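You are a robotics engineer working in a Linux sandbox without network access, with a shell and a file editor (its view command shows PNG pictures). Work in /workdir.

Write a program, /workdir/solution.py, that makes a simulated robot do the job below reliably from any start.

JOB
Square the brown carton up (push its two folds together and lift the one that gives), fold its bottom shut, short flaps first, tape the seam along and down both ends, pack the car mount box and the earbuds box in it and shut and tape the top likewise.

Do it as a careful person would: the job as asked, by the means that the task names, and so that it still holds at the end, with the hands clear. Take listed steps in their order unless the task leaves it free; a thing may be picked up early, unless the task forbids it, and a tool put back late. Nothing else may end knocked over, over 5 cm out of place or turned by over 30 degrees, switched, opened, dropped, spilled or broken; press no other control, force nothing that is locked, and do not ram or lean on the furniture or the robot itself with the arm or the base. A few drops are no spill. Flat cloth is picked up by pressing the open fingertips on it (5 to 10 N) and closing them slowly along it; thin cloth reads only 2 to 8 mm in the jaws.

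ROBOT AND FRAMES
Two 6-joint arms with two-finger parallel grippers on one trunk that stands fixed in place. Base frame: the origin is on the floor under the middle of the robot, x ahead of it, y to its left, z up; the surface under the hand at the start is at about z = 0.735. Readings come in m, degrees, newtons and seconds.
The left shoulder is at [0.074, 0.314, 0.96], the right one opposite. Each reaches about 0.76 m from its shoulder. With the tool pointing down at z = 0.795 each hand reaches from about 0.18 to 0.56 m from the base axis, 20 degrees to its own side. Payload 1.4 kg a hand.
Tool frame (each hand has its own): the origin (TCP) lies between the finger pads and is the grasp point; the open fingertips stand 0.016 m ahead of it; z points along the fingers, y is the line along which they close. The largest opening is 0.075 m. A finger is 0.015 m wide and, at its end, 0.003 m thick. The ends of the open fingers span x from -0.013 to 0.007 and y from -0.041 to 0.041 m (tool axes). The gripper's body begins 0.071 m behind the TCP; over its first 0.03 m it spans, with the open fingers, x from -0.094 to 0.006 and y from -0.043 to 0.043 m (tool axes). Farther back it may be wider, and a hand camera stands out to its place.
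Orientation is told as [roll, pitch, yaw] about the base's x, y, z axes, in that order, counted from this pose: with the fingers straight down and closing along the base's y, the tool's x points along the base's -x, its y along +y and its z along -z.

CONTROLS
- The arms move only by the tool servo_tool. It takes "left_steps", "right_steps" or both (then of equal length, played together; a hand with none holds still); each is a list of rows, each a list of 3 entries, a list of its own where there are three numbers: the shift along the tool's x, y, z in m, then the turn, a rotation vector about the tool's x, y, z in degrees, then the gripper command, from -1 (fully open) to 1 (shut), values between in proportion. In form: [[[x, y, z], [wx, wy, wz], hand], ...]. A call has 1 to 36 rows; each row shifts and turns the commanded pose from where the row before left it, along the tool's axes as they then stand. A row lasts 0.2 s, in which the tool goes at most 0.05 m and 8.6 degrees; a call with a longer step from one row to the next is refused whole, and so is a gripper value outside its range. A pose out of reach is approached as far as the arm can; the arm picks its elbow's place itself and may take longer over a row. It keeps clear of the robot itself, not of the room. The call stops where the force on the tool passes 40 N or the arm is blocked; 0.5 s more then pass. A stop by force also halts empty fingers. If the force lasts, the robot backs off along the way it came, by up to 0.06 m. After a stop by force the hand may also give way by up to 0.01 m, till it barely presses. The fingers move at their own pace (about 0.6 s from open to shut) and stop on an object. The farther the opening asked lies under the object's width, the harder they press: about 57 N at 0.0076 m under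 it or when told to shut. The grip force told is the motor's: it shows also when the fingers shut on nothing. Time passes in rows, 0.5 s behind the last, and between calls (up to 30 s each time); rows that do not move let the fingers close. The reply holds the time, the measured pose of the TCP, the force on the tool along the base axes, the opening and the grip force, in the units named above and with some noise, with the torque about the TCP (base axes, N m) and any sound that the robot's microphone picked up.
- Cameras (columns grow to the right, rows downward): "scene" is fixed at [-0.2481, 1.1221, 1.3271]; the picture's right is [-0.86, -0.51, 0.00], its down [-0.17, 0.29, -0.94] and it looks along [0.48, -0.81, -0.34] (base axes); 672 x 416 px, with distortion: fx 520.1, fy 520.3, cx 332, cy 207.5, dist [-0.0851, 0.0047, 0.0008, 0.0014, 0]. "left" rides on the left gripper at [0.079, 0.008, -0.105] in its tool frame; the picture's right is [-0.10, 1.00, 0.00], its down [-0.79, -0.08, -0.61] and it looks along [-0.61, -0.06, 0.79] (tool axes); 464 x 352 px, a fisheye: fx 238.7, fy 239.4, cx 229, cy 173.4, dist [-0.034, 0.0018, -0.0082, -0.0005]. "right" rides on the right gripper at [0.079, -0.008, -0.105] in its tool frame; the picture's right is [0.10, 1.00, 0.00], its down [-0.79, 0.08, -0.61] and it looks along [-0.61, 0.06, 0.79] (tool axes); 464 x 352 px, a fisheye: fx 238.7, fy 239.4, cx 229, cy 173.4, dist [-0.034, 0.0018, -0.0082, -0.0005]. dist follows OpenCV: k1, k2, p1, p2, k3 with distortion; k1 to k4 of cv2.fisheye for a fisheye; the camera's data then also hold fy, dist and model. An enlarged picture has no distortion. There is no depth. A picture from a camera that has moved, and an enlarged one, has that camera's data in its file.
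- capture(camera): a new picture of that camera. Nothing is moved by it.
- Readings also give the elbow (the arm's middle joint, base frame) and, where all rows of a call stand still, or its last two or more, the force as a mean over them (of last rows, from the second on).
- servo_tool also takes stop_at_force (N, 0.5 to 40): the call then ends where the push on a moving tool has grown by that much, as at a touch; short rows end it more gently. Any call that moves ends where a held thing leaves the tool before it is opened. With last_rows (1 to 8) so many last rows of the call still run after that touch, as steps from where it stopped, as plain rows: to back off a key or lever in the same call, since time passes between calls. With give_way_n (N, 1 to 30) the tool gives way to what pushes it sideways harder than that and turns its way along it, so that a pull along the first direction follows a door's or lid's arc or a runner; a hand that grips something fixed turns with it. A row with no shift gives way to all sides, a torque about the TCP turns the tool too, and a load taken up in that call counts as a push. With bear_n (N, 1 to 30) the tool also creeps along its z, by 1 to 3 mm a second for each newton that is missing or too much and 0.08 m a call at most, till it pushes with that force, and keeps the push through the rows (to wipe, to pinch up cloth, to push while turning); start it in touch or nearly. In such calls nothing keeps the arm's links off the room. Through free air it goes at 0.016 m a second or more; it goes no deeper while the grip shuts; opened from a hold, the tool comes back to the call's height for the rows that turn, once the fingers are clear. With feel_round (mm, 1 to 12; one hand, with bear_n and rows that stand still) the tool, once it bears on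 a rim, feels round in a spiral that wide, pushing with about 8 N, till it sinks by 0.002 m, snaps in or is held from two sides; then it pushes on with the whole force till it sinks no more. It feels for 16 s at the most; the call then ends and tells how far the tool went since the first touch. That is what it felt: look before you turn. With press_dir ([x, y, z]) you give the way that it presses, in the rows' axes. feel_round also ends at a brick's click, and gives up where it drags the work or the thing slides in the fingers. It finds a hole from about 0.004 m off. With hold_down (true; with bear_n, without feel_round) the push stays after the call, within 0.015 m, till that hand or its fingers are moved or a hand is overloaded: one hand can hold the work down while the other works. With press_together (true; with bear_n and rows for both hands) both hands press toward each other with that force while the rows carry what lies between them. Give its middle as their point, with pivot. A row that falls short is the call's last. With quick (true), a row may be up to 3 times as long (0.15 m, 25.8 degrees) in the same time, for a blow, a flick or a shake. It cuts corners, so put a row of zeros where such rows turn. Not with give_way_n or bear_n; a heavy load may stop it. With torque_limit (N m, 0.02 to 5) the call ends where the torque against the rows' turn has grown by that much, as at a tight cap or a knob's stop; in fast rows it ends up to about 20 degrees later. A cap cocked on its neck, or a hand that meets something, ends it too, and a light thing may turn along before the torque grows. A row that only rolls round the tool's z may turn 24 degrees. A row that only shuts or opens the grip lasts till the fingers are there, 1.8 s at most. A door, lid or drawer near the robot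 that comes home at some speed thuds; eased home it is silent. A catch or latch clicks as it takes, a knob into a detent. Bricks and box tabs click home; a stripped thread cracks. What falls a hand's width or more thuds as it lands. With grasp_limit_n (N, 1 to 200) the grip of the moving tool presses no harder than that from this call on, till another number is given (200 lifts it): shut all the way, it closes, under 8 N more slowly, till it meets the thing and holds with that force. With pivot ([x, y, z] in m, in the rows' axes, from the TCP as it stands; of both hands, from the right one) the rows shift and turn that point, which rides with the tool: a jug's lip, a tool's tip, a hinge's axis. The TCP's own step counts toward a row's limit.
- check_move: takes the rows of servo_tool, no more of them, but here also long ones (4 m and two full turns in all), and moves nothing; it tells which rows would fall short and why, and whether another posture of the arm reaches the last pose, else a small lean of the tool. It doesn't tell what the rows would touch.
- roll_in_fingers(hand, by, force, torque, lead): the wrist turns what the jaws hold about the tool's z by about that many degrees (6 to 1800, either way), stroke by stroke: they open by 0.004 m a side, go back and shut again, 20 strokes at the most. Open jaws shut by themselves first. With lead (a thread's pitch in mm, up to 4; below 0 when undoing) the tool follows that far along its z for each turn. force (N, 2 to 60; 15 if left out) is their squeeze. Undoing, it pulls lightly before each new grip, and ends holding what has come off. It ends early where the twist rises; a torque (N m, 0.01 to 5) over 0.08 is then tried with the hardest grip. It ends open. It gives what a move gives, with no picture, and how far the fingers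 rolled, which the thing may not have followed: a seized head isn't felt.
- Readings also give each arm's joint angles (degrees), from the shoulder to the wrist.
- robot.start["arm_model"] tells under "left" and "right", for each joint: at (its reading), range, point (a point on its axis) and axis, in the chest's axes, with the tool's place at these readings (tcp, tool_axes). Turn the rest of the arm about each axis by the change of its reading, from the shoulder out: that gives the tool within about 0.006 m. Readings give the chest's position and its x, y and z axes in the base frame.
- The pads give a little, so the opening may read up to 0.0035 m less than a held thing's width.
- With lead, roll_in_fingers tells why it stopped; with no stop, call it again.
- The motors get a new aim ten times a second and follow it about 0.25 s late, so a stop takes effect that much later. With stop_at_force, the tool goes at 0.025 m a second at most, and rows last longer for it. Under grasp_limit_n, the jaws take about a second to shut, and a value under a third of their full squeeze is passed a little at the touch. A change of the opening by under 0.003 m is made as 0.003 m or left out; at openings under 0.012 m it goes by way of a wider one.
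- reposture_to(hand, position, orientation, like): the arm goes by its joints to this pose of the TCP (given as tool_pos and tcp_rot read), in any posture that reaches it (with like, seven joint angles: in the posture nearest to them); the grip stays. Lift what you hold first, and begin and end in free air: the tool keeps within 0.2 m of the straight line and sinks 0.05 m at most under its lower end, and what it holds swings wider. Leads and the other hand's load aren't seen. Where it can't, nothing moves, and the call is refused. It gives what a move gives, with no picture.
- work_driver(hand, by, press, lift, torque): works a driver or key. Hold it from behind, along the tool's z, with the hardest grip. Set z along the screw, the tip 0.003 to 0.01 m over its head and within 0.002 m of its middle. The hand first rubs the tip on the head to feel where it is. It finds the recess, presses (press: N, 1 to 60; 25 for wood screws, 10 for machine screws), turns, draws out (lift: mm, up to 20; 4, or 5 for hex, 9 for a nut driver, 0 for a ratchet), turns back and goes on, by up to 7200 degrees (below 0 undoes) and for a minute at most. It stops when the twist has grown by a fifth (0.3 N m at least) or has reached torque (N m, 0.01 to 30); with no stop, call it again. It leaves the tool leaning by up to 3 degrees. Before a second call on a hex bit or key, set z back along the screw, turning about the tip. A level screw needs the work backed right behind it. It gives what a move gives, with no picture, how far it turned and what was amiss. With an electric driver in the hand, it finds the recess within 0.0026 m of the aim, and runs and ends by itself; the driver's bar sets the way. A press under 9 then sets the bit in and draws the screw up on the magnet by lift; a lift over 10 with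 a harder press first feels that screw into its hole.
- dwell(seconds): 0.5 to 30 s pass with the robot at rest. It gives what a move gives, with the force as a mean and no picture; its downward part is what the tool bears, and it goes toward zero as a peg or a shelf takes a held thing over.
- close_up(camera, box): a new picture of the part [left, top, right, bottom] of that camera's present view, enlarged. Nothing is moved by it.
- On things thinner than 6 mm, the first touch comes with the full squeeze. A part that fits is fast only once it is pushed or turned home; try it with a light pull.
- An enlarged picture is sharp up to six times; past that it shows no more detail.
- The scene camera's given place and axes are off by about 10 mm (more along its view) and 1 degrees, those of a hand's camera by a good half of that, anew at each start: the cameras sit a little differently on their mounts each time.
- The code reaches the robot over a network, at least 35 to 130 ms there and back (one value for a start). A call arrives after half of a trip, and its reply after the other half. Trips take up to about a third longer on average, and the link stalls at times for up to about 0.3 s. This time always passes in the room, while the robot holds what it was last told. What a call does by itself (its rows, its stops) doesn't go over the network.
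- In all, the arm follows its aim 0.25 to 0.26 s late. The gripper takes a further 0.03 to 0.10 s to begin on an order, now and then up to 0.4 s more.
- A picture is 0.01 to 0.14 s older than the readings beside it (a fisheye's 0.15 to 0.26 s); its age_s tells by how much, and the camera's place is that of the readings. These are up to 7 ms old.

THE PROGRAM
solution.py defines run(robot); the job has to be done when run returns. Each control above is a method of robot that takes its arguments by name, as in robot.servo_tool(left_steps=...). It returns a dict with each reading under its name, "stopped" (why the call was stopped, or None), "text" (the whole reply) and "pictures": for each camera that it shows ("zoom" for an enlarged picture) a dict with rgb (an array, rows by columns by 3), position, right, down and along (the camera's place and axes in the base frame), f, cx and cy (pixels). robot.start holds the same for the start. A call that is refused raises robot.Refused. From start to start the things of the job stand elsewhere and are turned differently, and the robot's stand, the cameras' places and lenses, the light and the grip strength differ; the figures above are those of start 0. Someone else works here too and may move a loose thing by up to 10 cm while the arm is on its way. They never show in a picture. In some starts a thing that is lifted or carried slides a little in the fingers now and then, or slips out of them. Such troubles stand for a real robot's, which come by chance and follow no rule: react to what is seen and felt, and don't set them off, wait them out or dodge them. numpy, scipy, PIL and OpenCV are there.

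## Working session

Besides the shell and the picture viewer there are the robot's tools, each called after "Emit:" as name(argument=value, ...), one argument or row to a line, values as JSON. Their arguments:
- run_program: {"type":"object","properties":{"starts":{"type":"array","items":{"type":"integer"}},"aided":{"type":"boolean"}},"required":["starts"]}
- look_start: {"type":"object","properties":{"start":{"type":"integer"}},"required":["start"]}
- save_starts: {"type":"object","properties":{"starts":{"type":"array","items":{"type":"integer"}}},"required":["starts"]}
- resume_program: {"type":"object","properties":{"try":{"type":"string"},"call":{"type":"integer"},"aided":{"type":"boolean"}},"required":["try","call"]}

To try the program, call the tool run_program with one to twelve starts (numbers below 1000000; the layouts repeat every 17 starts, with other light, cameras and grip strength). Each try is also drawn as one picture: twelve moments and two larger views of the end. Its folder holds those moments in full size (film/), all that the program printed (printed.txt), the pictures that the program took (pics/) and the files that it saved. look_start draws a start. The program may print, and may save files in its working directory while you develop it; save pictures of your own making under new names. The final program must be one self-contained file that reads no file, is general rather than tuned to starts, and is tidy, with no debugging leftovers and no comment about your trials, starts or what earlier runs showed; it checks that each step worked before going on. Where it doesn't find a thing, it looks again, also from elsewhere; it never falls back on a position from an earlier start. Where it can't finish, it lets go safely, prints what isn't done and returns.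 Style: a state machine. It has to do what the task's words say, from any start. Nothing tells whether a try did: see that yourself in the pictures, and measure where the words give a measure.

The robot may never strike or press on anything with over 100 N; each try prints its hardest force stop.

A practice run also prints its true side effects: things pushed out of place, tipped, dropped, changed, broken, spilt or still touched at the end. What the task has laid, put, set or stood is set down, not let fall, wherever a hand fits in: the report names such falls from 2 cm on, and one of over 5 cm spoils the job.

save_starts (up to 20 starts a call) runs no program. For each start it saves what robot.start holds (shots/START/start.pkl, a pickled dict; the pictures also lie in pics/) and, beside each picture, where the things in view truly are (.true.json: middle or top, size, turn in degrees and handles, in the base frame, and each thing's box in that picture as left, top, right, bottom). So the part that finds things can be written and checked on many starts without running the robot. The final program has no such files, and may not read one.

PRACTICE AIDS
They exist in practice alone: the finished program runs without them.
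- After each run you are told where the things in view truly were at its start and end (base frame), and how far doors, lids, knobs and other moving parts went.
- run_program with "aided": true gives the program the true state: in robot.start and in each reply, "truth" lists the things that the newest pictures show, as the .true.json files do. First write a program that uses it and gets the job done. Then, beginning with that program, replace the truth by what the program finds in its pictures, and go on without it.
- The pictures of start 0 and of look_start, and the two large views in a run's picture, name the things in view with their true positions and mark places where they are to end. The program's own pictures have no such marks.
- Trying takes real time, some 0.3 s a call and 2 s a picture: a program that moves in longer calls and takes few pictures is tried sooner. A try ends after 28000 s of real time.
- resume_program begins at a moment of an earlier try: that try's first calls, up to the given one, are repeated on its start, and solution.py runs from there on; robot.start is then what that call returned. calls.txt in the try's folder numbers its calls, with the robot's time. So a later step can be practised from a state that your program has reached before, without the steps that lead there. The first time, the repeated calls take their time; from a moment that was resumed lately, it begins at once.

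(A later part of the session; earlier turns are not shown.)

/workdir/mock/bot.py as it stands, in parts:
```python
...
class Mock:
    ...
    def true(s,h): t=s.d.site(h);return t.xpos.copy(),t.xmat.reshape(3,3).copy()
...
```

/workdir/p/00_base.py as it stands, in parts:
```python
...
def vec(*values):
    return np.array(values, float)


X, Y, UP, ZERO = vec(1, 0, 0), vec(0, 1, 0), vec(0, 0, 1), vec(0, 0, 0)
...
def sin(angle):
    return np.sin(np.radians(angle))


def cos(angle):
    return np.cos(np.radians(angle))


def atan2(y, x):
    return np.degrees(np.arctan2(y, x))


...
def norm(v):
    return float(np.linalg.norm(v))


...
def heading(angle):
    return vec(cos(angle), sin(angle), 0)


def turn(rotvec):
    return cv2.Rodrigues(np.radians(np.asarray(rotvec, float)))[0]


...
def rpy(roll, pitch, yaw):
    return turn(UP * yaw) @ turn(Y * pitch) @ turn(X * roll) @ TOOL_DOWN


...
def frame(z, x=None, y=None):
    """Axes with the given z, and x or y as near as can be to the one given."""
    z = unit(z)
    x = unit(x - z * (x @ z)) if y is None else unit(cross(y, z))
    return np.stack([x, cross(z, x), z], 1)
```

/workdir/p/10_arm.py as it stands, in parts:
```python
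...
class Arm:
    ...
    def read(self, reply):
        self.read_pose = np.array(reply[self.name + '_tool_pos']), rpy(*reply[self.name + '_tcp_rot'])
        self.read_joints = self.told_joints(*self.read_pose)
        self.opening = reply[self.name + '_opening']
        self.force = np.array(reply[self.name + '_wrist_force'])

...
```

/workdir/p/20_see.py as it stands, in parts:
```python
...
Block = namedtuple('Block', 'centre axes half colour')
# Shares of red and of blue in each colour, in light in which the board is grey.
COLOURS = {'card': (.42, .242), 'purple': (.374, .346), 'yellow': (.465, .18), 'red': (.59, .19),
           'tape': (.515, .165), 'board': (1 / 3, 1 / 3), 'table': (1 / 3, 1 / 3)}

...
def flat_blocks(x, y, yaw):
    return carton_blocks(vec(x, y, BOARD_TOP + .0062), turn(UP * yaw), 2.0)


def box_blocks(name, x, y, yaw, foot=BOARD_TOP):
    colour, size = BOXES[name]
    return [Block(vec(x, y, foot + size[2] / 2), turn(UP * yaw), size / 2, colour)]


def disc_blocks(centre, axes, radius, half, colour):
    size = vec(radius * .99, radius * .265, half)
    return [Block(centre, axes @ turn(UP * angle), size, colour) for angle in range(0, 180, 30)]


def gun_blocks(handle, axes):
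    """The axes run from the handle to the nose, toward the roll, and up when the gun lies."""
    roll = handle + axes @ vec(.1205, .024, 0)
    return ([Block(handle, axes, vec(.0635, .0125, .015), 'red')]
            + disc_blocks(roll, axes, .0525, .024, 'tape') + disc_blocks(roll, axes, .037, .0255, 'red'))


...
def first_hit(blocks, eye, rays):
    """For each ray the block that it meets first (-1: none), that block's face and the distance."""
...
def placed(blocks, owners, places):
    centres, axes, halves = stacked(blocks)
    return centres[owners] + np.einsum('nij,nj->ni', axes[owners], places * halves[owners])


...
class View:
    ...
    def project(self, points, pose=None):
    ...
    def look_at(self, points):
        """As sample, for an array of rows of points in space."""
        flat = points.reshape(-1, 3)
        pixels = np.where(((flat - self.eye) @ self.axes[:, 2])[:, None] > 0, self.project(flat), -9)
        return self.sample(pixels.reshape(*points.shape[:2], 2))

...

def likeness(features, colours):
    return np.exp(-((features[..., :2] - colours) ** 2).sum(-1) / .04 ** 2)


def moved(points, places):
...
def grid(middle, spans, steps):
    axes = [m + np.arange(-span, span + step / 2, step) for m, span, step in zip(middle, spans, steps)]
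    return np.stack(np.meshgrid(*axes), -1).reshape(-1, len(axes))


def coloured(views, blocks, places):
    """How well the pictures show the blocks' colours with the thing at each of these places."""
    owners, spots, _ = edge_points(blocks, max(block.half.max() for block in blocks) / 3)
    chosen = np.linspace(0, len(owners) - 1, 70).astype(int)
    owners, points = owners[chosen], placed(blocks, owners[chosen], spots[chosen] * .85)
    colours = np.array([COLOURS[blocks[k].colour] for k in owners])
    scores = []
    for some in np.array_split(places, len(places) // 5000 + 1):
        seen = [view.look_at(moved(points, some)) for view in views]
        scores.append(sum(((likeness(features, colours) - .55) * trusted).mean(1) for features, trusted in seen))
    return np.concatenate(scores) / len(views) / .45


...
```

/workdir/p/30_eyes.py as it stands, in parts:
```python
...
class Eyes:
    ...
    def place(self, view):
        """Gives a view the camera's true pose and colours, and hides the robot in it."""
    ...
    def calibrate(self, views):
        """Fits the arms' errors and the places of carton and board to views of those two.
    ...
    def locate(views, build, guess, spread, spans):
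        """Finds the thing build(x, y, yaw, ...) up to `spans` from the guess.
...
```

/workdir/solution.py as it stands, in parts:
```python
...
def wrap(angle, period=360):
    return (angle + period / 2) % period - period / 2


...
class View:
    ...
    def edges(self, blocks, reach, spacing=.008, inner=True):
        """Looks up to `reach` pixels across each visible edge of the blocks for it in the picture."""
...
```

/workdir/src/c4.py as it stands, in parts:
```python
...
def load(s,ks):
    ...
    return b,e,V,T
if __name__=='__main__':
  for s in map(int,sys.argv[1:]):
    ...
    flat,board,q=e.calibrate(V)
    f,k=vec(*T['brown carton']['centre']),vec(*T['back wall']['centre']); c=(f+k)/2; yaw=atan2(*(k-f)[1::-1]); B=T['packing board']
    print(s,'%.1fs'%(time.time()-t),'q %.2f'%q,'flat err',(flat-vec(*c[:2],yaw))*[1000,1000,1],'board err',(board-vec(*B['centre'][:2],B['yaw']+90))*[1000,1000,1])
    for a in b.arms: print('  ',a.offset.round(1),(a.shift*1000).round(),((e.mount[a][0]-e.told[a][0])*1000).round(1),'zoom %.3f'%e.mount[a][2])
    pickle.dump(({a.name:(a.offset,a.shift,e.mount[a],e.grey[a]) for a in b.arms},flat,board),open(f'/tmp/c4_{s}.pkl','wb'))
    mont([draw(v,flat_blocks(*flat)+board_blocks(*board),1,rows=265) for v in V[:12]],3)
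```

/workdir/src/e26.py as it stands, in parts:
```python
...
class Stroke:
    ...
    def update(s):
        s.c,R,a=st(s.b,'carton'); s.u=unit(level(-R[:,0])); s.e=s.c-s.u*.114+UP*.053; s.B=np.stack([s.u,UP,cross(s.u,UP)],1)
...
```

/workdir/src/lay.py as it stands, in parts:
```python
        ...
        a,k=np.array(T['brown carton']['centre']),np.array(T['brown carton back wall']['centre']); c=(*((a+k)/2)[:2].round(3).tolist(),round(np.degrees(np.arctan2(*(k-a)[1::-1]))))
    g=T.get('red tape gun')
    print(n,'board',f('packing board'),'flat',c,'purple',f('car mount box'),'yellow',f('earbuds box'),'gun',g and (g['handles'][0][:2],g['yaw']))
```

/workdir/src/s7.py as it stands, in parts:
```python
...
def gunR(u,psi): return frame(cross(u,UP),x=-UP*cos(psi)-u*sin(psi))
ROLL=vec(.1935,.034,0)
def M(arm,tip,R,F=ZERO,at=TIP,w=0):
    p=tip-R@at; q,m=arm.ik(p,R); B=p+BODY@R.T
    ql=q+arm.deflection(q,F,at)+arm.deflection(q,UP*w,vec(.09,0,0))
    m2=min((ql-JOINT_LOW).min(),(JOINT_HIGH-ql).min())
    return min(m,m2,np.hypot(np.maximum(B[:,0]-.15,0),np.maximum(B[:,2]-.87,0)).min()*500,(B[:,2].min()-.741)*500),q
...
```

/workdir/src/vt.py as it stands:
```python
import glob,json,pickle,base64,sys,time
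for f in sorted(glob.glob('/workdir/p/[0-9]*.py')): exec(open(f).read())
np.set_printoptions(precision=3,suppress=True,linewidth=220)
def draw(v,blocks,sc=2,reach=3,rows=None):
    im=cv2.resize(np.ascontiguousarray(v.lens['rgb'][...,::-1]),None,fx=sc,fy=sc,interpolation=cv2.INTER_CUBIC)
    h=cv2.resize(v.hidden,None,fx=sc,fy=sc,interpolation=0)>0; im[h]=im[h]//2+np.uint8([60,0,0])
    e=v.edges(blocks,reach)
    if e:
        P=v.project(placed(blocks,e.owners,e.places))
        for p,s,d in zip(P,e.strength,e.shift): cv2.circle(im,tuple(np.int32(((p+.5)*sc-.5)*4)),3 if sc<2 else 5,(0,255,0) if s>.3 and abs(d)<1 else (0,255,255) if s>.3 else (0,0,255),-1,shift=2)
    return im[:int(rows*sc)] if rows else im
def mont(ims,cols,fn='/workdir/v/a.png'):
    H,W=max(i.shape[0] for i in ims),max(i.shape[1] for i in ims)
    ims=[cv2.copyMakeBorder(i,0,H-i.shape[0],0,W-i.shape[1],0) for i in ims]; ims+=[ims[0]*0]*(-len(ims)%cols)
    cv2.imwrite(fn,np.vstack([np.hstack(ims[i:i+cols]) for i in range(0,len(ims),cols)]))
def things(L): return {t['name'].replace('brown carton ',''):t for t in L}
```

```bash
cd /workdir; cat > src/s8.py <<'E'
exec(open('src/s7.py').read().split("def fam")[0])
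def G(u,psi,tau): return gunR(u,psi)@turn(Y*tau)
for tau in (0,10,20,30):
  T=turn(Y*tau); RO=T.T@ROLL
  for top in(.92,.846):
    for c in((.44,-.02),(.47,-.02)):
      e=vec(*c,top)-u*.114; o=[]
      for name,psis,pts in(('wall',(-45,-35),((-.04,-.055,ZERO),(-.012,-.055,u*5),(-.012,0,u*5))),('top',(-25,-15,0),[(s,.012,-UP*6+u*3) for s in(0,.1,.2)]),('cut',(-45,),((.22,.012,u*5),(.28,0,u*5),(.28,.04,ZERO)))):
        for psi in psis:
            m,q=min([M(Rt,e+u*s+UP*z,G(u,psi,tau),F,RO,4.1) for s,z,F in pts],key=lambda t:t[0]); o.append(f'{name}{psi}:{m:.0f}{q.round().astype(int).tolist() if psi==-45 else ""}')
      print(tau,top,c,' '.join(o))
  print(RO, G(u,0,tau)[:,2])
E
python3 src/s8.py
```

```text
0 0.92 (0.44, -0.02) wall-45:11[-10, -2, 164, -72, 80, 45] wall-35:14 top-25:29 top-15:34 top0:31 cut-45:27[50, 9, 133, -52, 140, 45]
0 0.92 (0.47, -0.02) wall-45:11[-15, 5, 156, -72, 75, 45] wall-35:20 top-25:34 top-15:39 top0:34 cut-45:28[46, 13, 129, -51, 136, 45]
0 0.846 (0.44, -0.02) wall-45:-23[-10, 31, 166, -106, 80, 45] wall-35:-10 top-25:16 top-15:21 top0:28 cut-45:7[42, 14, 148, -72, 132, 45]
0 0.846 (0.47, -0.02) wall-45:-16[-9, 31, 159, -100, 81, 45] wall-35:-6 top-25:22 top-15:26 top0:33 cut-45:9[39, 17, 143, -70, 129, 45]
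[0.194 0.034 0.   ] [1. 0. 0.]
10 0.92 (0.44, -0.02) wall-45:17[-15, -8, 158, -53, 69, 43] wall-35:21 top-25:38 top-15:42 top0:33 cut-45:37[38, -7, 138, -33, 121, 50]
10 0.92 (0.47, -0.02) wall-45:23[-13, -1, 152, -54, 70, 43] wall-35:26 top-25:42 top-15:45 top0:37 cut-45:42[34, -2, 133, -34, 117, 49]
10 0.846 (0.44, -0.02) wall-45:1[-15, 18, 163, -84, 69, 43] wall-35:12 top-25:24 top-15:29 top0:33 cut-45:24[46, 15, 139, -55, 129, 51]
10 0.846 (0.47, -0.02) wall-45:5[-13, 21, 156, -80, 70, 43] wall-35:17 top-25:29 top-15:34 top0:37 cut-45:25[43, 19, 133, -54, 125, 50]
[0.191 0.034 0.034] [ 0.985  0.    -0.174]
20 0.92 (0.44, -0.02) wall-45:25[-18, -9, 150, -35, 59, 38] wall-35:29 top-25:48 top-15:49 top0:38 cut-45:42[33, -9, 133, -19, 108, 51]
20 0.92 (0.47, -0.02) wall-45:31[-16, -2, 144, -36, 61, 39] wall-35:35 top-25:52 top-15:52 top0:41 cut-45:47[30, -4, 128, -20, 105, 51]
20 0.846 (0.44, -0.02) wall-45:18[-18, 10, 157, -61, 59, 38] wall-35:19 top-25:33 top-15:39 top0:38 cut-45:31[33, 1, 144, -40, 108, 51]
20 0.846 (0.47, -0.02) wall-45:25[-16, 15, 150, -59, 61, 39] wall-35:26 top-25:38 top-15:43 top0:41 cut-45:37[30, 6, 138, -40, 105, 51]
[0.182 0.034 0.066] [ 0.94   0.    -0.342]
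30 0.92 (0.44, -0.02) wall-45:35[-20, -7, 140, -17, 51, 31] wall-35:39 top-25:59 top-15:57 top0:29 cut-45:48[28, -9, 127, -8, 96, 51]
30 0.92 (0.47, -0.02) wall-45:41[-18, 0, 134, -18, 53, 33] wall-35:45 top-25:64 top-15:55 top0:21 cut-45:53[26, -3, 122, -8, 93, 50]
30 0.846 (0.44, -0.02) wall-45:26[-20, 7, 149, -39, 51, 31] wall-35:28 top-25:43 top-15:49 top0:45 cut-45:36[28, -1, 139, -27, 96, 51]
30 0.846 (0.47, -0.02) wall-45:33[-18, 12, 142, -38, 53, 33] wall-35:34 top-25:48 top-15:54 top0:47 cut-45:42[26, 5, 133, -27, 93, 50]
[0.168 0.034 0.097] [ 0.866  0.    -0.5  ]
```

```bash
cd /workdir; cat > src/s9.py <<'E'
exec(open('src/s7.py').read().split("def fam")[0])
res=[]
for be,cam,p0,x0,x1 in itertools.product((50,55,60,65),(1,-1),(-90,-80,-70,-60,-50,-40),(.44,),(.38,.41,.44,.47)):
    mm=99;worst=None
    for zs in ((.867,.90,.82),(.82,.87,.795)):
      for k,z in enumerate(zs):
        for arm in (L,Rt):
          for out,F in ((0,9),(.04,0)):
            n=-Y*arm.side; d=turn(Y*(p0+45*k))@-UP
            R=frame(n*sin(be)+d*cos(be),x=n*cam)
            m,q=M(arm,vec(x0+(x1-x0)*k/2,0,z)-n*(.114+out),R,n*F)
            if m<mm: mm=m; worst=(z,k,q.round())
    res.append((round(mm,1),be,cam,p0,x0,x1,worst))
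res.sort(key=lambda r:-r[0])
for r in res[:16]: print(r)
print('pegs')
for top in(.92,.846):
 for pit in(15,22,30):
  for roll in (0,10):
   o=[]
   for arm in(L,Rt):
    o.append(min([M(arm,vec(.44,-.01,top+dz)+heading(a)*arm.side*r,rpy(-arm.side*roll,-pit,0)) for a in(20,60,100,140) for r,dz in((.135,-.025),(.16,.04))],key=lambda t:t[0]))
   print(top,pit,roll,[(round(m),q.round()) for m,q in o])
E
python3 src/s9.py
```

```text
(np.float64(10.4), 50, -1, -60, 0.44, 0.38, (0.82, 0, array([ 17.,  35., 154., -76.,  55., -80.])))
(np.float64(10.4), 50, -1, -60, 0.44, 0.41, (0.82, 0, array([ 17.,  35., 154., -76.,  55., -80.])))
(np.float64(10.3), 55, -1, -60, 0.44, 0.38, (0.82, 0, array([ 13.,  37., 153., -76.,  47., -81.])))
(np.float64(10.3), 55, -1, -60, 0.44, 0.41, (0.82, 0, array([ 13.,  37., 153., -76.,  47., -81.])))
(np.float64(8.0), 60, -1, -60, 0.44, 0.38, (0.795, 2, array([  7.,  48.,  96.,  54.,  27., -76.])))
(np.float64(8.0), 60, -1, -60, 0.44, 0.41, (0.795, 2, array([  7.,  53.,  84.,  61.,  27., -77.])))
(np.float64(6.5), 60, -1, -60, 0.44, 0.44, (0.82, 2, array([  1.,  59.,  67.,  81.,  29., -88.])))
(np.float64(6.1), 60, -1, -50, 0.44, 0.38, (0.82, 2, array([  1.,  55.,  81.,  82.,  29., -88.])))
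(np.float64(5.5), 55, -1, -60, 0.44, 0.44, (0.82, 2, array([  3.,  59.,  65.,  83.,  34., -86.])))
(np.float64(5.0), 55, -1, -50, 0.44, 0.38, (0.82, 2, array([  3.,  55.,  79.,  83.,  33., -86.])))
(np.float64(4.1), 50, 1, -70, 0.44, 0.38, (0.82, 0, array([  3.,  51., 141., -84.,  43.,  92.])))
(np.float64(4.1), 50, 1, -70, 0.44, 0.41, (0.82, 0, array([  3.,  51., 141., -84.,  43.,  92.])))
(np.float64(4.1), 50, 1, -70, 0.44, 0.44, (0.82, 0, array([  3.,  51., 141., -84.,  43.,  92.])))
(np.float64(4.1), 50, 1, -70, 0.44, 0.47, (0.82, 0, array([  3.,  51., 141., -84.,  43.,  92.])))
(np.float64(4.0), 50, -1, -60, 0.44, 0.44, (0.82, 2, array([  4.,  60.,  62.,  84.,  38., -84.])))
(np.float64(3.6), 50, -1, -50, 0.44, 0.38, (0.82, 2, array([  5.,  55.,  76.,  84.,  37., -84.])))
pegs
0.92 15 0 [(-87, array([26., 65., 14., 88., 96., 25.])), (-46, array([21., 62., 14., 90., 95., 20.]))]
0.92 15 10 [(-71, array([23., 64., 14., 84., 87., 22.])), (-34, array([17., 62., 14., 87., 85., 17.]))]
0.92 22 0 [(-63, array([ 27.,  64.,  14.,  83., 100.,  25.])), (-23, array([22., 61., 14., 84., 98., 20.]))]
0.92 22 10 [(-48, array([24., 63., 14., 79., 89., 22.])), (-7, array([18., 59., 18., 79., 87., 17.]))]
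0.92 30 0 [(-36, array([ 28.,  63.,  14.,  76., 104.,  25.])), (20, array([ 23.,  45.,  45.,  62., 101.,  20.]))]
0.92 30 10 [(-21, array([25., 63., 14., 72., 93., 22.])), (30, array([19., 40., 55., 53., 90., 16.]))]
0.846 15 0 [(-62, array([26., 71., 14., 81., 96., 25.])), (-21, array([21., 69., 14., 83., 95., 20.]))]
0.846 15 10 [(-47, array([23., 71., 14., 78., 87., 22.])), (0, array([17., 64., 26., 74., 85., 17.]))]
0.846 22 0 [(-39, array([ 27.,  71.,  14.,  76., 100.,  25.])), (16, array([ 47.,  17., 118.,  29., 106.,  45.]))]
0.846 22 10 [(-24, array([24., 71., 14., 72., 89., 22.])), (15, array([ 43.,  12., 127.,  18.,  97.,  40.]))]
0.846 30 0 [(-13, array([ 28.,  71.,  14.,  69., 104.,  25.])), (8, array([ 51.,  14., 125.,  21., 113.,  47.]))]
0.846 30 10 [(17, array([ 40.,   9., 133.,   8., 101.,  35.])), (8, array([ 46.,   9., 134.,   9., 104.,  40.]))]
```

```bash
cd /workdir
tail -22 runs/045_start0/solution.py; python3 - <<'E'
import json
for n in range(17):
    T={}
    for c in ('scene','left','right'):
        for t in json.load(open(f'/workdir/shots/{n}/pics/000_{c}.true.json'))['things']: T[t['name']]=t
    print(n,[(T[k]['size'],T[k]['foot_top_z']) for k in('car mount box','earbuds box','red tape gun') if k in T])
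E
cat > src/c5.py <<'E'
exec(open('/workdir/src/c4.py').read().split("if __name__")[0])
ims=[]
for s in map(int,sys.argv[1:]):
    b,e,V,T=load(s,range(16))
    cal,flat,board=pickle.load(open(f'/tmp/c4_{s}.pkl','rb'))
    for a in b.arms: a.calibrate(*cal[a.name][:2]); e.mount[a],e.grey[a]=cal[a.name][2:]
    V=[e.place(v) for v in V]
    f,k=vec(*T['brown carton']['centre']),vec(*T['back wall']['centre']); gauge=flat[:2]-((f+k)/2)[:2]
    for name in BOXES:
        W=[v for v in V if v.arm is b.left][:8]; t=time.time()
        x,q=e.locate(W,lambda *p:box_blocks(name,*p),(.42,.17,0),[],(.25,.3,85))
        print(s,name,'%.1fs q %.2f'%(time.time()-t,q),((x[:2]-gauge-T[name]['centre'][:2])*1000).round(1),round(wrap(x[2]-T[name]['yaw']-90,180),1))
    W=[v for v in V if v.arm is b.right][:8]; t=time.time()
    G=lambda x,y,yaw:gun_blocks(vec(x,y,.77),turn(UP*yaw))
    x,q=e.locate(W,G,(.38,-.56,10),[],(.2,.27,60)); g=T.get('red tape gun')
    print(s,'gun %.1fs q %.2f'%(time.time()-t,q),x,g and ((x[:2]-gauge-g['handles'][0][:2])*1000).round(1),g and round(x[2]-g['yaw'],1))
    n=[len(E.owners) if (E:=v.edges(G(*x),3)) else 0 for v in W]
    ims+=[draw(W[i],G(*x),1.5,rows=265) for i in np.argsort(n)[-1:]]
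mont(ims,2)
E
ls /tmp/c4_*; python3 src/c5.py 0 1 3 5 7 10
```

```text
        for e, sg in (('top', 1), ('bottom', -1)):
            if f'{w} {e} flap' in T: M.append(c + vec(0, sg*(.051 if w in ('front','back') else .047), 0)); P.append(T[f'{w} {e} flap']['pivot'])
    M, P = np.array(M), np.array(P)
    R = Rotation.align_vectors(P-P.mean(0), M-M.mean(0))[0].as_matrix()
    ab = lambda n: ''.join(w[0] for w in n.split()[:2]) if not n.startswith('back') else 'k'+n.split()[1][0]
    return P.mean(0) - R @ M.mean(0), R, a, {ab(n): round(t['now']) for n, t in sorted(T.items()) if 'flap' in n and abs(t['now']) > .9}
def st(b, tag=''):
    c, R, a, f = true_carton(b)
    print(tag, 't=%.0f' % b.time, 'c', c, 'x', R[:,0].round(2), 'top', R[:,1].round(2), 'wall %.0f' % a, f)
    return c, R, a
def show(b, tag, *arms):
    for a in arms or b.arms:
        p, R = a.pose(); p1, R1 = a.fk(a.q)
        print(tag, 't=%.1f' % b.time, a.name[0], 'tip', p, 'rpy', to_rpy(R).round(), 'err', ((p - p1 - R1 @ TIP)*1000).round(), 'F', a.force, 'o', a.opening, 'q', a.read_joints.round())
QS={'left': [[0.0, 5.0, 100.0, 70.0, 90.0, 0.0], [33.0, -20.0, 141.0, 24.0, 56.0, -33.0], [2.0, 18.0, 93.0, 53.0, 44.0, -29.0], [14.0, 39.0, 50.0, 71.0, 45.0, 58.0], [2.0, -13.0, 132.0, 45.0, 65.0, 12.0], [6.0, 15.0, 73.0, 82.0, 38.0, -14.0], [35.0, -12.0, 123.0, 43.0, 61.0, -47.0], [24.0, -2.0, 122.0, 23.0, 82.0, -8.0], [18.0, 3.0, 119.0, 30.0, 52.0, 33.0], [-15.0, -5.0, 141.0, 24.0, 53.0, -23.0], [16.0, -12.0, 127.0, 17.0, 68.0, -64.0], [17.0, -2.0, 117.0, 35.0, 53.0, 79.0], [-2.0, -6.0, 130.0, 35.0, 42.0, 68.0], [-11.0, 12.0, 108.0, 69.0, 54.0, 40.0], [8.0, -1.0, 98.0, 63.0, 59.0, 29.0], [26.0, -5.0, 131.0, 22.0, 74.0, 22.0]], 'right': [[0.0, 5.0, 100.0, 70.0, 90.0, 0.0], [-10.0, 35.0, 89.0, 69.0, 49.0,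 17.0], [7.0, -12.0, 139.0, 16.0, 63.0, 12.0], [14.0, 13.0, 104.0, 52.0, 49.0, -9.0], [50.0, -24.0, 121.0, 55.0, 126.0, -15.0], [37.0, -1.0, 106.0, 53.0, 109.0, 30.0], [-1.0, 6.0, 120.0, 43.0, 52.0, 76.0], [-13.0, 18.0, 80.0, 75.0, 70.0, -24.0], [-3.0, -7.0, 127.0, 62.0, 55.0, -91.0], [7.0, 4.0, 127.0, 9.0, 51.0, 56.0], [1.0, 3.0, 126.0, 48.0, 62.0, 53.0], [7.0, -7.0, 141.0, 15.0, 52.0, -26.0], [6.0, 15.0, 86.0, 73.0, 70.0, 63.0], [4.0, 0.0, 128.0, 39.0, 52.0, -61.0], [12.0, 15.0, 95.0, 39.0, 66.0, -70.0], [17.0, -10.0, 114.0, 63.0, 82.0, 83.0]]}
def run(robot):
    b=Body(robot); D=[robot.start]
    for k in range(16):
        b.move({a:Goal(*a.fk(np.array(QS[a.name][k])),at=ZERO) for a in b.arms},.25,by_joints=True)
        for a in b.arms: cap(b,a.name); D.append(b.last)
        if k%5==0: cap(b); D.append(b.last)
    pickle.dump(D,open('calib.pkl','wb'))
0 [([0.055, 0.105, 0.048], [0.741, 0.789]), ([0.054, 0.075, 0.032], [0.741, 0.773]), ([0.307, 0.125, 0.058], [0.741, 0.799])]
1 [([0.055, 0.105, 0.048], [0.741, 0.789]), ([0.054, 0.075, 0.032], [0.741, 0.773])]
2 [([0.055, 0.105, 0.048], [0.741, 0.789]), ([0.054, 0.075, 0.032], [0.741, 0.773])]
3 [([0.055, 0.105, 0.048], [0.741, 0.789]), ([0.054, 0.075, 0.032], [0.741, 0.773])]
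4 [([0.055, 0.105, 0.048], [0.741, 0.789]), ([0.054, 0.075, 0.032], [0.741, 0.773]), ([0.307, 0.125, 0.058], [0.741, 0.799])]
5 [([0.055, 0.105, 0.048], [0.741, 0.789]), ([0.054, 0.075, 0.032], [0.741, 0.773]), ([0.307, 0.125, 0.058], [0.741, 0.799])]
6 [([0.055, 0.105, 0.048], [0.741, 0.789]), ([0.054, 0.075, 0.032], [0.741, 0.773])]
7 [([0.055, 0.105, 0.048], [0.741, 0.789]), ([0.054, 0.075, 0.032], [0.741, 0.773]), ([0.307, 0.125, 0.058], [0.741, 0.799])]
8 [([0.055, 0.105, 0.048], [0.741, 0.789]), ([0.054, 0.075, 0.032], [0.741, 0.773]), ([0.307, 0.125, 0.058], [0.741, 0.799])]
9 [([0.055, 0.105, 0.048], [0.741, 0.789]), ([0.054, 0.075, 0.032], [0.741, 0.773])]
10 [([0.055, 0.105, 0.048], [0.741, 0.789]), ([0.054, 0.075, 0.032], [0.741, 0.773])]
11 [([0.055, 0.105, 0.048], [0.741, 0.789]), ([0.054, 0.075, 0.032], [0.741, 0.773])]
12 [([0.055, 0.105, 0.048], [0.741, 0.789]), ([0.054, 0.075, 0.032], [0.741, 0.773])]
13 [([0.055, 0.105, 0.048], [0.741, 0.789]), ([0.054, 0.075, 0.032], [0.741, 0.773])]
14 [([0.055, 0.105, 0.048], [0.741, 0.789]), ([0.054, 0.075, 0.032], [0.741, 0.773])]
15 [([0.055, 0.105, 0.048], [0.741, 0.789]), ([0.054, 0.075, 0.032], [0.741, 0.773])]
16 [([0.055, 0.105, 0.048], [0.741, 0.789]), ([0.054, 0.075, 0.032], [0.741, 0.773]), ([0.307, 0.125, 0.058], [0.741, 0.799])]
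/tmp/c4_0.pkl
/tmp/c4_1.pkl
/tmp/c4_10.pkl
/tmp/c4_3.pkl
/tmp/c4_5.pkl
/tmp/c4_7.pkl
0 car mount box 2.1s q 0.78 [3.3 2.3] -0.6
0 earbuds box 2.2s q 0.54 [-10.3  -2.1] 78.2
0 gun 1.6s q 0.00 [  0.18  -0.83 -50.  ] [-215.4 -351.9] -60.0
1 car mount box 2.2s q 0.74 [ 0.6 -1.2] 0.0
1 earbuds box 2.3s q 0.00 [-49.1 207.8] 22.0
1 gun 1.7s q 0.00 [  0.18  -0.83 -50.  ] [-255.1 -295.2] -60.0
3 car mount box 2.3s q 0.66 [ 1.5 -0.6] -2.8
3 earbuds box 2.3s q 0.00 [-286.7  -10.7] 34.0
3 gun 1.7s q 0.00 [  0.18  -0.83 -50.  ] [-100.7 -222.7] -60.0
5 car mount box 2.3s q 0.73 [-0.3  3.4] -0.3
5 earbuds box 2.4s q 0.00 [-222.5  143. ] 58.0
5 gun 1.7s q 0.00 [  0.18  -0.83 -50.  ] [-243.5 -229. ] -59.0
7 car mount box 2.3s q 0.85 [-2.2  1.2] 1.3
7 earbuds box 2.3s q 0.00 [-255.8   56.6] 30.0
7 gun 1.8s q 0.00 [  0.18  -0.83 -50.  ] [-253.8 -354.4] -60.0
10 car mount box 2.3s q 0.80 [3.6 1. ] 0.3
10 earbuds box 2.3s q 0.00 [-233.   343.5] -26.0
10 gun 1.8s q 0.00 [ 0.28  -0.596 -6.077] [ 4.1 36.3] -16.1
```

```bash
cd /workdir; cat > src/c6.py <<'E'
exec(open('/workdir/src/c4.py').read().split("if __name__")[0])
def ready(s):
    b,e,V,T=load(s,range(16))
    cal,flat,board=pickle.load(open(f'/tmp/c4_{s}.pkl','rb'))
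    for a in b.arms: a.calibrate(*cal[a.name][:2]); e.mount[a],e.grey[a]=cal[a.name][2:]
    V=[e.place(v) for v in V]
    f,k=vec(*T['brown carton']['centre']),vec(*T['back wall']['centre']); return b,e,V,T,np.r_[flat[:2]-((f+k)/2)[:2],0]
def crop(v,P,half,sc):
    u,w=v.project(P)[0].astype(int); im=cv2.copyMakeBorder(np.ascontiguousarray(v.lens['rgb'][...,::-1]),half,half,half,half,0)
    return cv2.resize(im[w:w+2*half,u:u+2*half],None,fx=sc,fy=sc,interpolation=cv2.INTER_CUBIC)
if __name__=='__main__':
  ims=[]
  for s in (0,1,3,5,7,10):
    b,e,V,T,g=ready(s)
    for name,half in(('red tape gun',75),('earbuds box',30),('car mount box',37)):
        P=vec(*T[name]['centre'])+g
        sc=[(v.look_at((P+grid((0,0,0),(.04,.04,0),(.02,.02,1)))[None])[1].mean()-norm(v.eye-P)) for v in V]
        v=V[np.argmax(sc)]; ims.append(crop(v,P,half,130/half))
        if name=='earbuds box':
            f=v.look_at((P+UP*.016+grid((0,0,0),(.02,.02,0),(.004,.004,1)))[None])[0][0]; print(s,np.percentile(f,[10,50,90],axis=0).T.round(3).tolist())
  mont([ims[i] for k in range(3) for i in range(k,18,3)],6)
E
python3 src/c6.py
```

```text
0 [[0.437, 0.447, 0.462], [0.168, 0.179, 0.212], [5.84, 6.296, 6.339]]
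1 [[0.435, 0.447, 0.454], [0.174, 0.183, 0.219], [5.784, 6.264, 6.304]]
3 [[0.457, 0.482, 0.491], [0.139, 0.156, 0.211], [5.577, 6.206, 6.244]]
5 [[0.449, 0.48, 0.49], [0.142, 0.161, 0.211], [5.487, 6.012, 6.06]]
7 [[0.415, 0.448, 0.46], [0.172, 0.185, 0.253], [5.83, 6.26, 6.295]]
10 [[0.462, 0.483, 0.496], [0.135, 0.155, 0.185], [5.387, 5.857, 5.981]]
```

View /workdir/v/a.png

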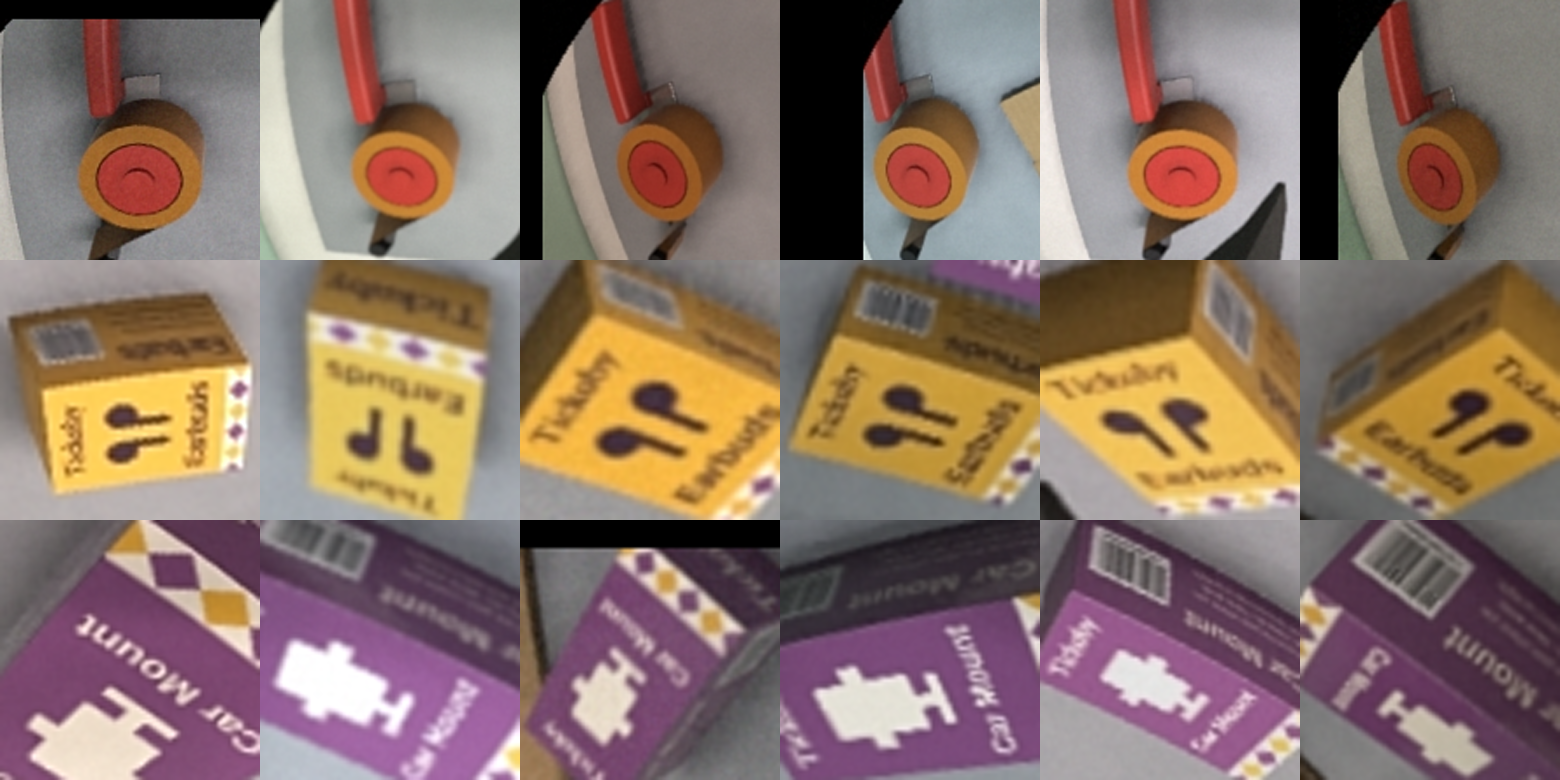

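```bash
cd /workdir; cat > src/c7.py <<'E'
exec(open('/workdir/src/c6.py').read().split("if __name__=='__main__':\n  ims")[0])
def seen(V,blocks,which=None):
    out={}
    for v in V:
        H,W=v.hidden.shape
        c=blocks[0].centre
        P=np.concatenate([b.centre+(np.random.rand(150,3)*2-1)*b.half*.9@b.axes.T for b in blocks])
        k,face,_=first_hit(blocks,v.eye,P-v.eye); f,t=v.look_at(P[None]); f,t=f[0],t[0]
        for i in np.nonzero(t&(k>=0))[0]: out.setdefault((blocks[k[i]].colour,'top' if abs(face[i,2])>.7 else 'side'),[]).append(f[i])
    return {k:np.array(x) for k,x in out.items()}
for s in (0,1,3,5,7,10):
    b,e,V,T,g=ready(s); cal,flat,board=pickle.load(open(f'/tmp/c4_{s}.pkl','rb'))
    for a in b.arms:
        W=[v for v in V if v.arm is a]; o=seen(W,flat_blocks(*flat))
        if a is b.left:
            for n in BOXES: o.update(seen(W,box_blocks(n,*(T[n]['centre']+g)[:2],T[n]['yaw']+90)))
        else: t=T['red tape gun']; o.update(seen(W,gun_blocks(t['handles'][0]+g,turn(UP*t['yaw']))))
        card=np.median(o['card','top'],0)[:2]-1/3; k=norm(card)
        print(s,a.name[0],'card %.3f %.0f'%(k,atan2(card[1],card[0])),' | '.join('%s %s %.2f(%.2f-%.2f) %.0f'%(*n,np.median(m:=np.hypot(*(x[:,:2]-1/3).T))/k,*np.percentile(m,[20,80])/k,np.median(atan2(x[:,1]-1/3,x[:,0]-1/3))) for n,x in sorted(o.items()) if n[0]!='card'))
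E
python3 src/c7.py
```

```text
0 l card 0.123 -47 purple side 0.22(0.10-0.38) 26 | purple top 0.33(0.20-0.55) 27 | yellow side 1.52(1.40-1.65) -47 | yellow top 1.54(1.40-1.63) -54
0 r card 0.124 -47 red side 2.23(2.06-2.40) -34 | red top 2.41(2.28-2.51) -29 | tape side 1.89(1.78-2.00) -44 | tape top 2.02(1.93-2.11) -46
1 l card 0.120 -47 purple side 0.34(0.26-0.45) 13 | purple top 0.30(0.15-0.50) 18 | yellow side 1.61(1.20-1.71) -47 | yellow top 1.50(0.89-1.63) -52
1 r card 0.121 -47 red side 2.17(2.03-2.40) -29 | red top 2.47(2.21-2.54) -30 | tape side 1.95(1.86-2.03) -44 | tape top 2.02(1.92-2.11) -46
3 l card 0.128 -46 purple side 0.36(0.24-0.47) 22 | purple top 0.34(0.23-0.51) 15 | yellow side 1.67(1.38-1.81) -49 | yellow top 1.81(1.64-1.92) -50
3 r card 0.128 -46 red side 2.38(2.01-2.48) -29 | red top 2.41(2.28-2.46) -29 | tape side 1.87(1.75-1.95) -44 | tape top 1.98(1.89-2.06) -45
5 l card 0.126 -47 purple side 0.25(0.16-0.41) 17 | purple top 0.32(0.21-0.50) 16 | yellow side 1.64(1.12-1.82) -48 | yellow top 1.73(1.46-1.89) -50
5 r card 0.123 -47 red side 2.05(1.96-2.30) -37 | red top 2.45(2.26-2.50) -29 | tape side 1.94(1.82-2.04) -44 | tape top 1.99(1.90-2.06) -45
7 l card 0.122 -47 purple side 0.46(0.34-0.50) 21 | purple top 0.42(0.22-0.53) 25 | yellow side 1.71(1.37-1.83) -50 | yellow top 1.44(1.14-1.55) -53
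7 r card 0.120 -47 red side 2.18(1.97-2.40) -29 | red top 2.45(2.26-2.53) -29 | tape side 1.88(1.78-2.00) -44 | tape top 2.03(1.94-2.12) -46
10 l card 0.128 -46 purple side 0.41(0.24-0.49) 15 | purple top 0.31(0.19-0.51) 20 | yellow side 1.51(1.12-1.82) -48 | yellow top 1.78(1.52-1.90) -50
10 r card 0.128 -47 red side 2.36(1.99-2.51) -29 | red top 2.38(2.21-2.43) -30 | tape side 1.93(1.85-1.99) -45 | tape top 1.96(1.91-2.06) -45
```

```bash
cd /workdir; python3 - <<'E'
s=open('p/20_see.py').read()
s=s.replace("""    return ([Block(handle, axes, vec(.0635, .0125, .015), 'red')]
            + disc_blocks(roll, axes, .0525, .024, 'tape') + disc_blocks(roll, axes, .037, .0255, 'red'))
""","""    return ([Block(handle, axes, vec(.0635, .0125, .015), 'red')] + disc_blocks(roll, axes, .0525, .024, 'tape')
            + disc_blocks(roll + axes[:, 2] * .024, axes, .037, .001, 'red'))
""")
s=s.replace("""def likeness(features, colours):
    return np.exp(-((features[..., :2] - colours) ** 2).sum(-1) / .04 ** 2)
""","""def likeness(features, colours):
    width = np.clip(.7 * np.linalg.norm(np.array(colours) - 1 / 3, axis=-1), .03, .045)
    return np.exp(-((features[..., :2] - colours) ** 2).sum(-1) / width ** 2)
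""")
s=s.replace("""    chosen = np.linspace(0, len(owners) - 1, 70).astype(int)
    owners, points = owners[chosen], placed(blocks, owners[chosen], spots[chosen] * .85)
    colours = np.array([COLOURS[blocks[k].colour] for k in owners])
    scores = []
""","""    points, tints = placed(blocks, owners, spots * .85), np.array([COLOURS[block.colour] for block in blocks])
    bare = (tints[first_hit(blocks, UP * 9, points - UP * 9)[0]] == tints[owners]).all(1)
    chosen = np.nonzero(bare)[0][np.linspace(0, bare.sum() - 1, 70).astype(int)]
    points, colours, scores = points[chosen], tints[owners[chosen]], []
""")
s=s.replace("(likeness(features, colours) - .55) * trusted","(likeness(features, colours) - .3) * trusted").replace("/ len(views) / .45","/ len(views) / .7")
s=s.replace("'red': (.59, .19)","'red': (.592, .188)").replace("'tape': (.515, .165)","'tape': (.505, .161)").replace("'card': (.42, .242)","'card': (.418, .243)").replace("'yellow': (.465, .18)","'yellow': (.463, .178)")
open('p/20_see.py','w').write(s)
E
python3 src/c4.py 0 1 3 5 7 10 | grep -v zoom; python3 src/c5.py 0 1 3 5 7 10
```

```text
0 8.4s q 0.90 flat err [ 5.366 -7.945 -0.67 ] board err [ 4.183 -9.265 -0.502]
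1 8.3s q 0.92 flat err [-14.953  -5.891  -0.707] board err [-15.862  -5.085   0.076]
3 7.9s q 0.79 flat err [-3.322 -0.431 -0.371] board err [-4.829  0.352  0.076]
5 7.9s q 0.90 flat err [-11.495  -2.985  -0.21 ] board err [-12.947  -0.299   0.108]
7 8.3s q 0.92 flat err [-10.268   0.502  -0.222] board err [-10.769   0.952   0.394]
10 8.5s q 0.82 flat err [-9.052 -1.514  0.305] board err [-10.18    1.31   -0.043]
0 car mount box 2.4s q 0.50 [ 9.9 -5.3] -0.1
0 earbuds box 2.4s q 0.81 [-0.4  0.7] -0.1
0 gun 1.4s q 0.86 [ 0.404 -0.478 11.783] [ 9.1 -0.2] 1.8
1 car mount box 2.2s q 0.75 [ 0.6 -1.2] 0.0
1 earbuds box 2.1s q 0.90 [0.3 1.2] 0.4
1 gun 1.3s q 0.86 [ 0.443 -0.532  9.429] [8.2 3.4] -0.6
3 car mount box 2.2s q 0.62 [ 1.7 -0.5] -3.7
3 earbuds box 2.0s q 0.76 [-0.5  1.3] 1.0
3 gun 1.2s q 0.85 [ 0.285 -0.588  1.771] [ 4.6 19.3] -8.2
5 car mount box 2.0s q 0.74 [-0.3  3.3] -0.3
5 earbuds box 2.0s q 0.75 [-0.8  1.7] 0.5
5 gun 1.2s q 0.92 [ 0.434 -0.606 11.751] [10.5 -4.6] 2.8
7 car mount box 2.1s q 0.85 [-2.3  1.3] 1.4
7 earbuds box 2.1s q 0.62 [0.8 0.7] -3.0
7 gun 1.3s q 0.87 [ 0.442 -0.472  9.746] [8.7 3.9] -0.3
10 car mount box 2.1s q 0.80 [3.6 0.9] 0.4
10 earbuds box 2.1s q 0.70 [3.1 1. ] 1.1
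10 gun 1.3s q 0.79 [ 0.296 -0.646 18.407] [ 20.2 -13.4] 8.4
```

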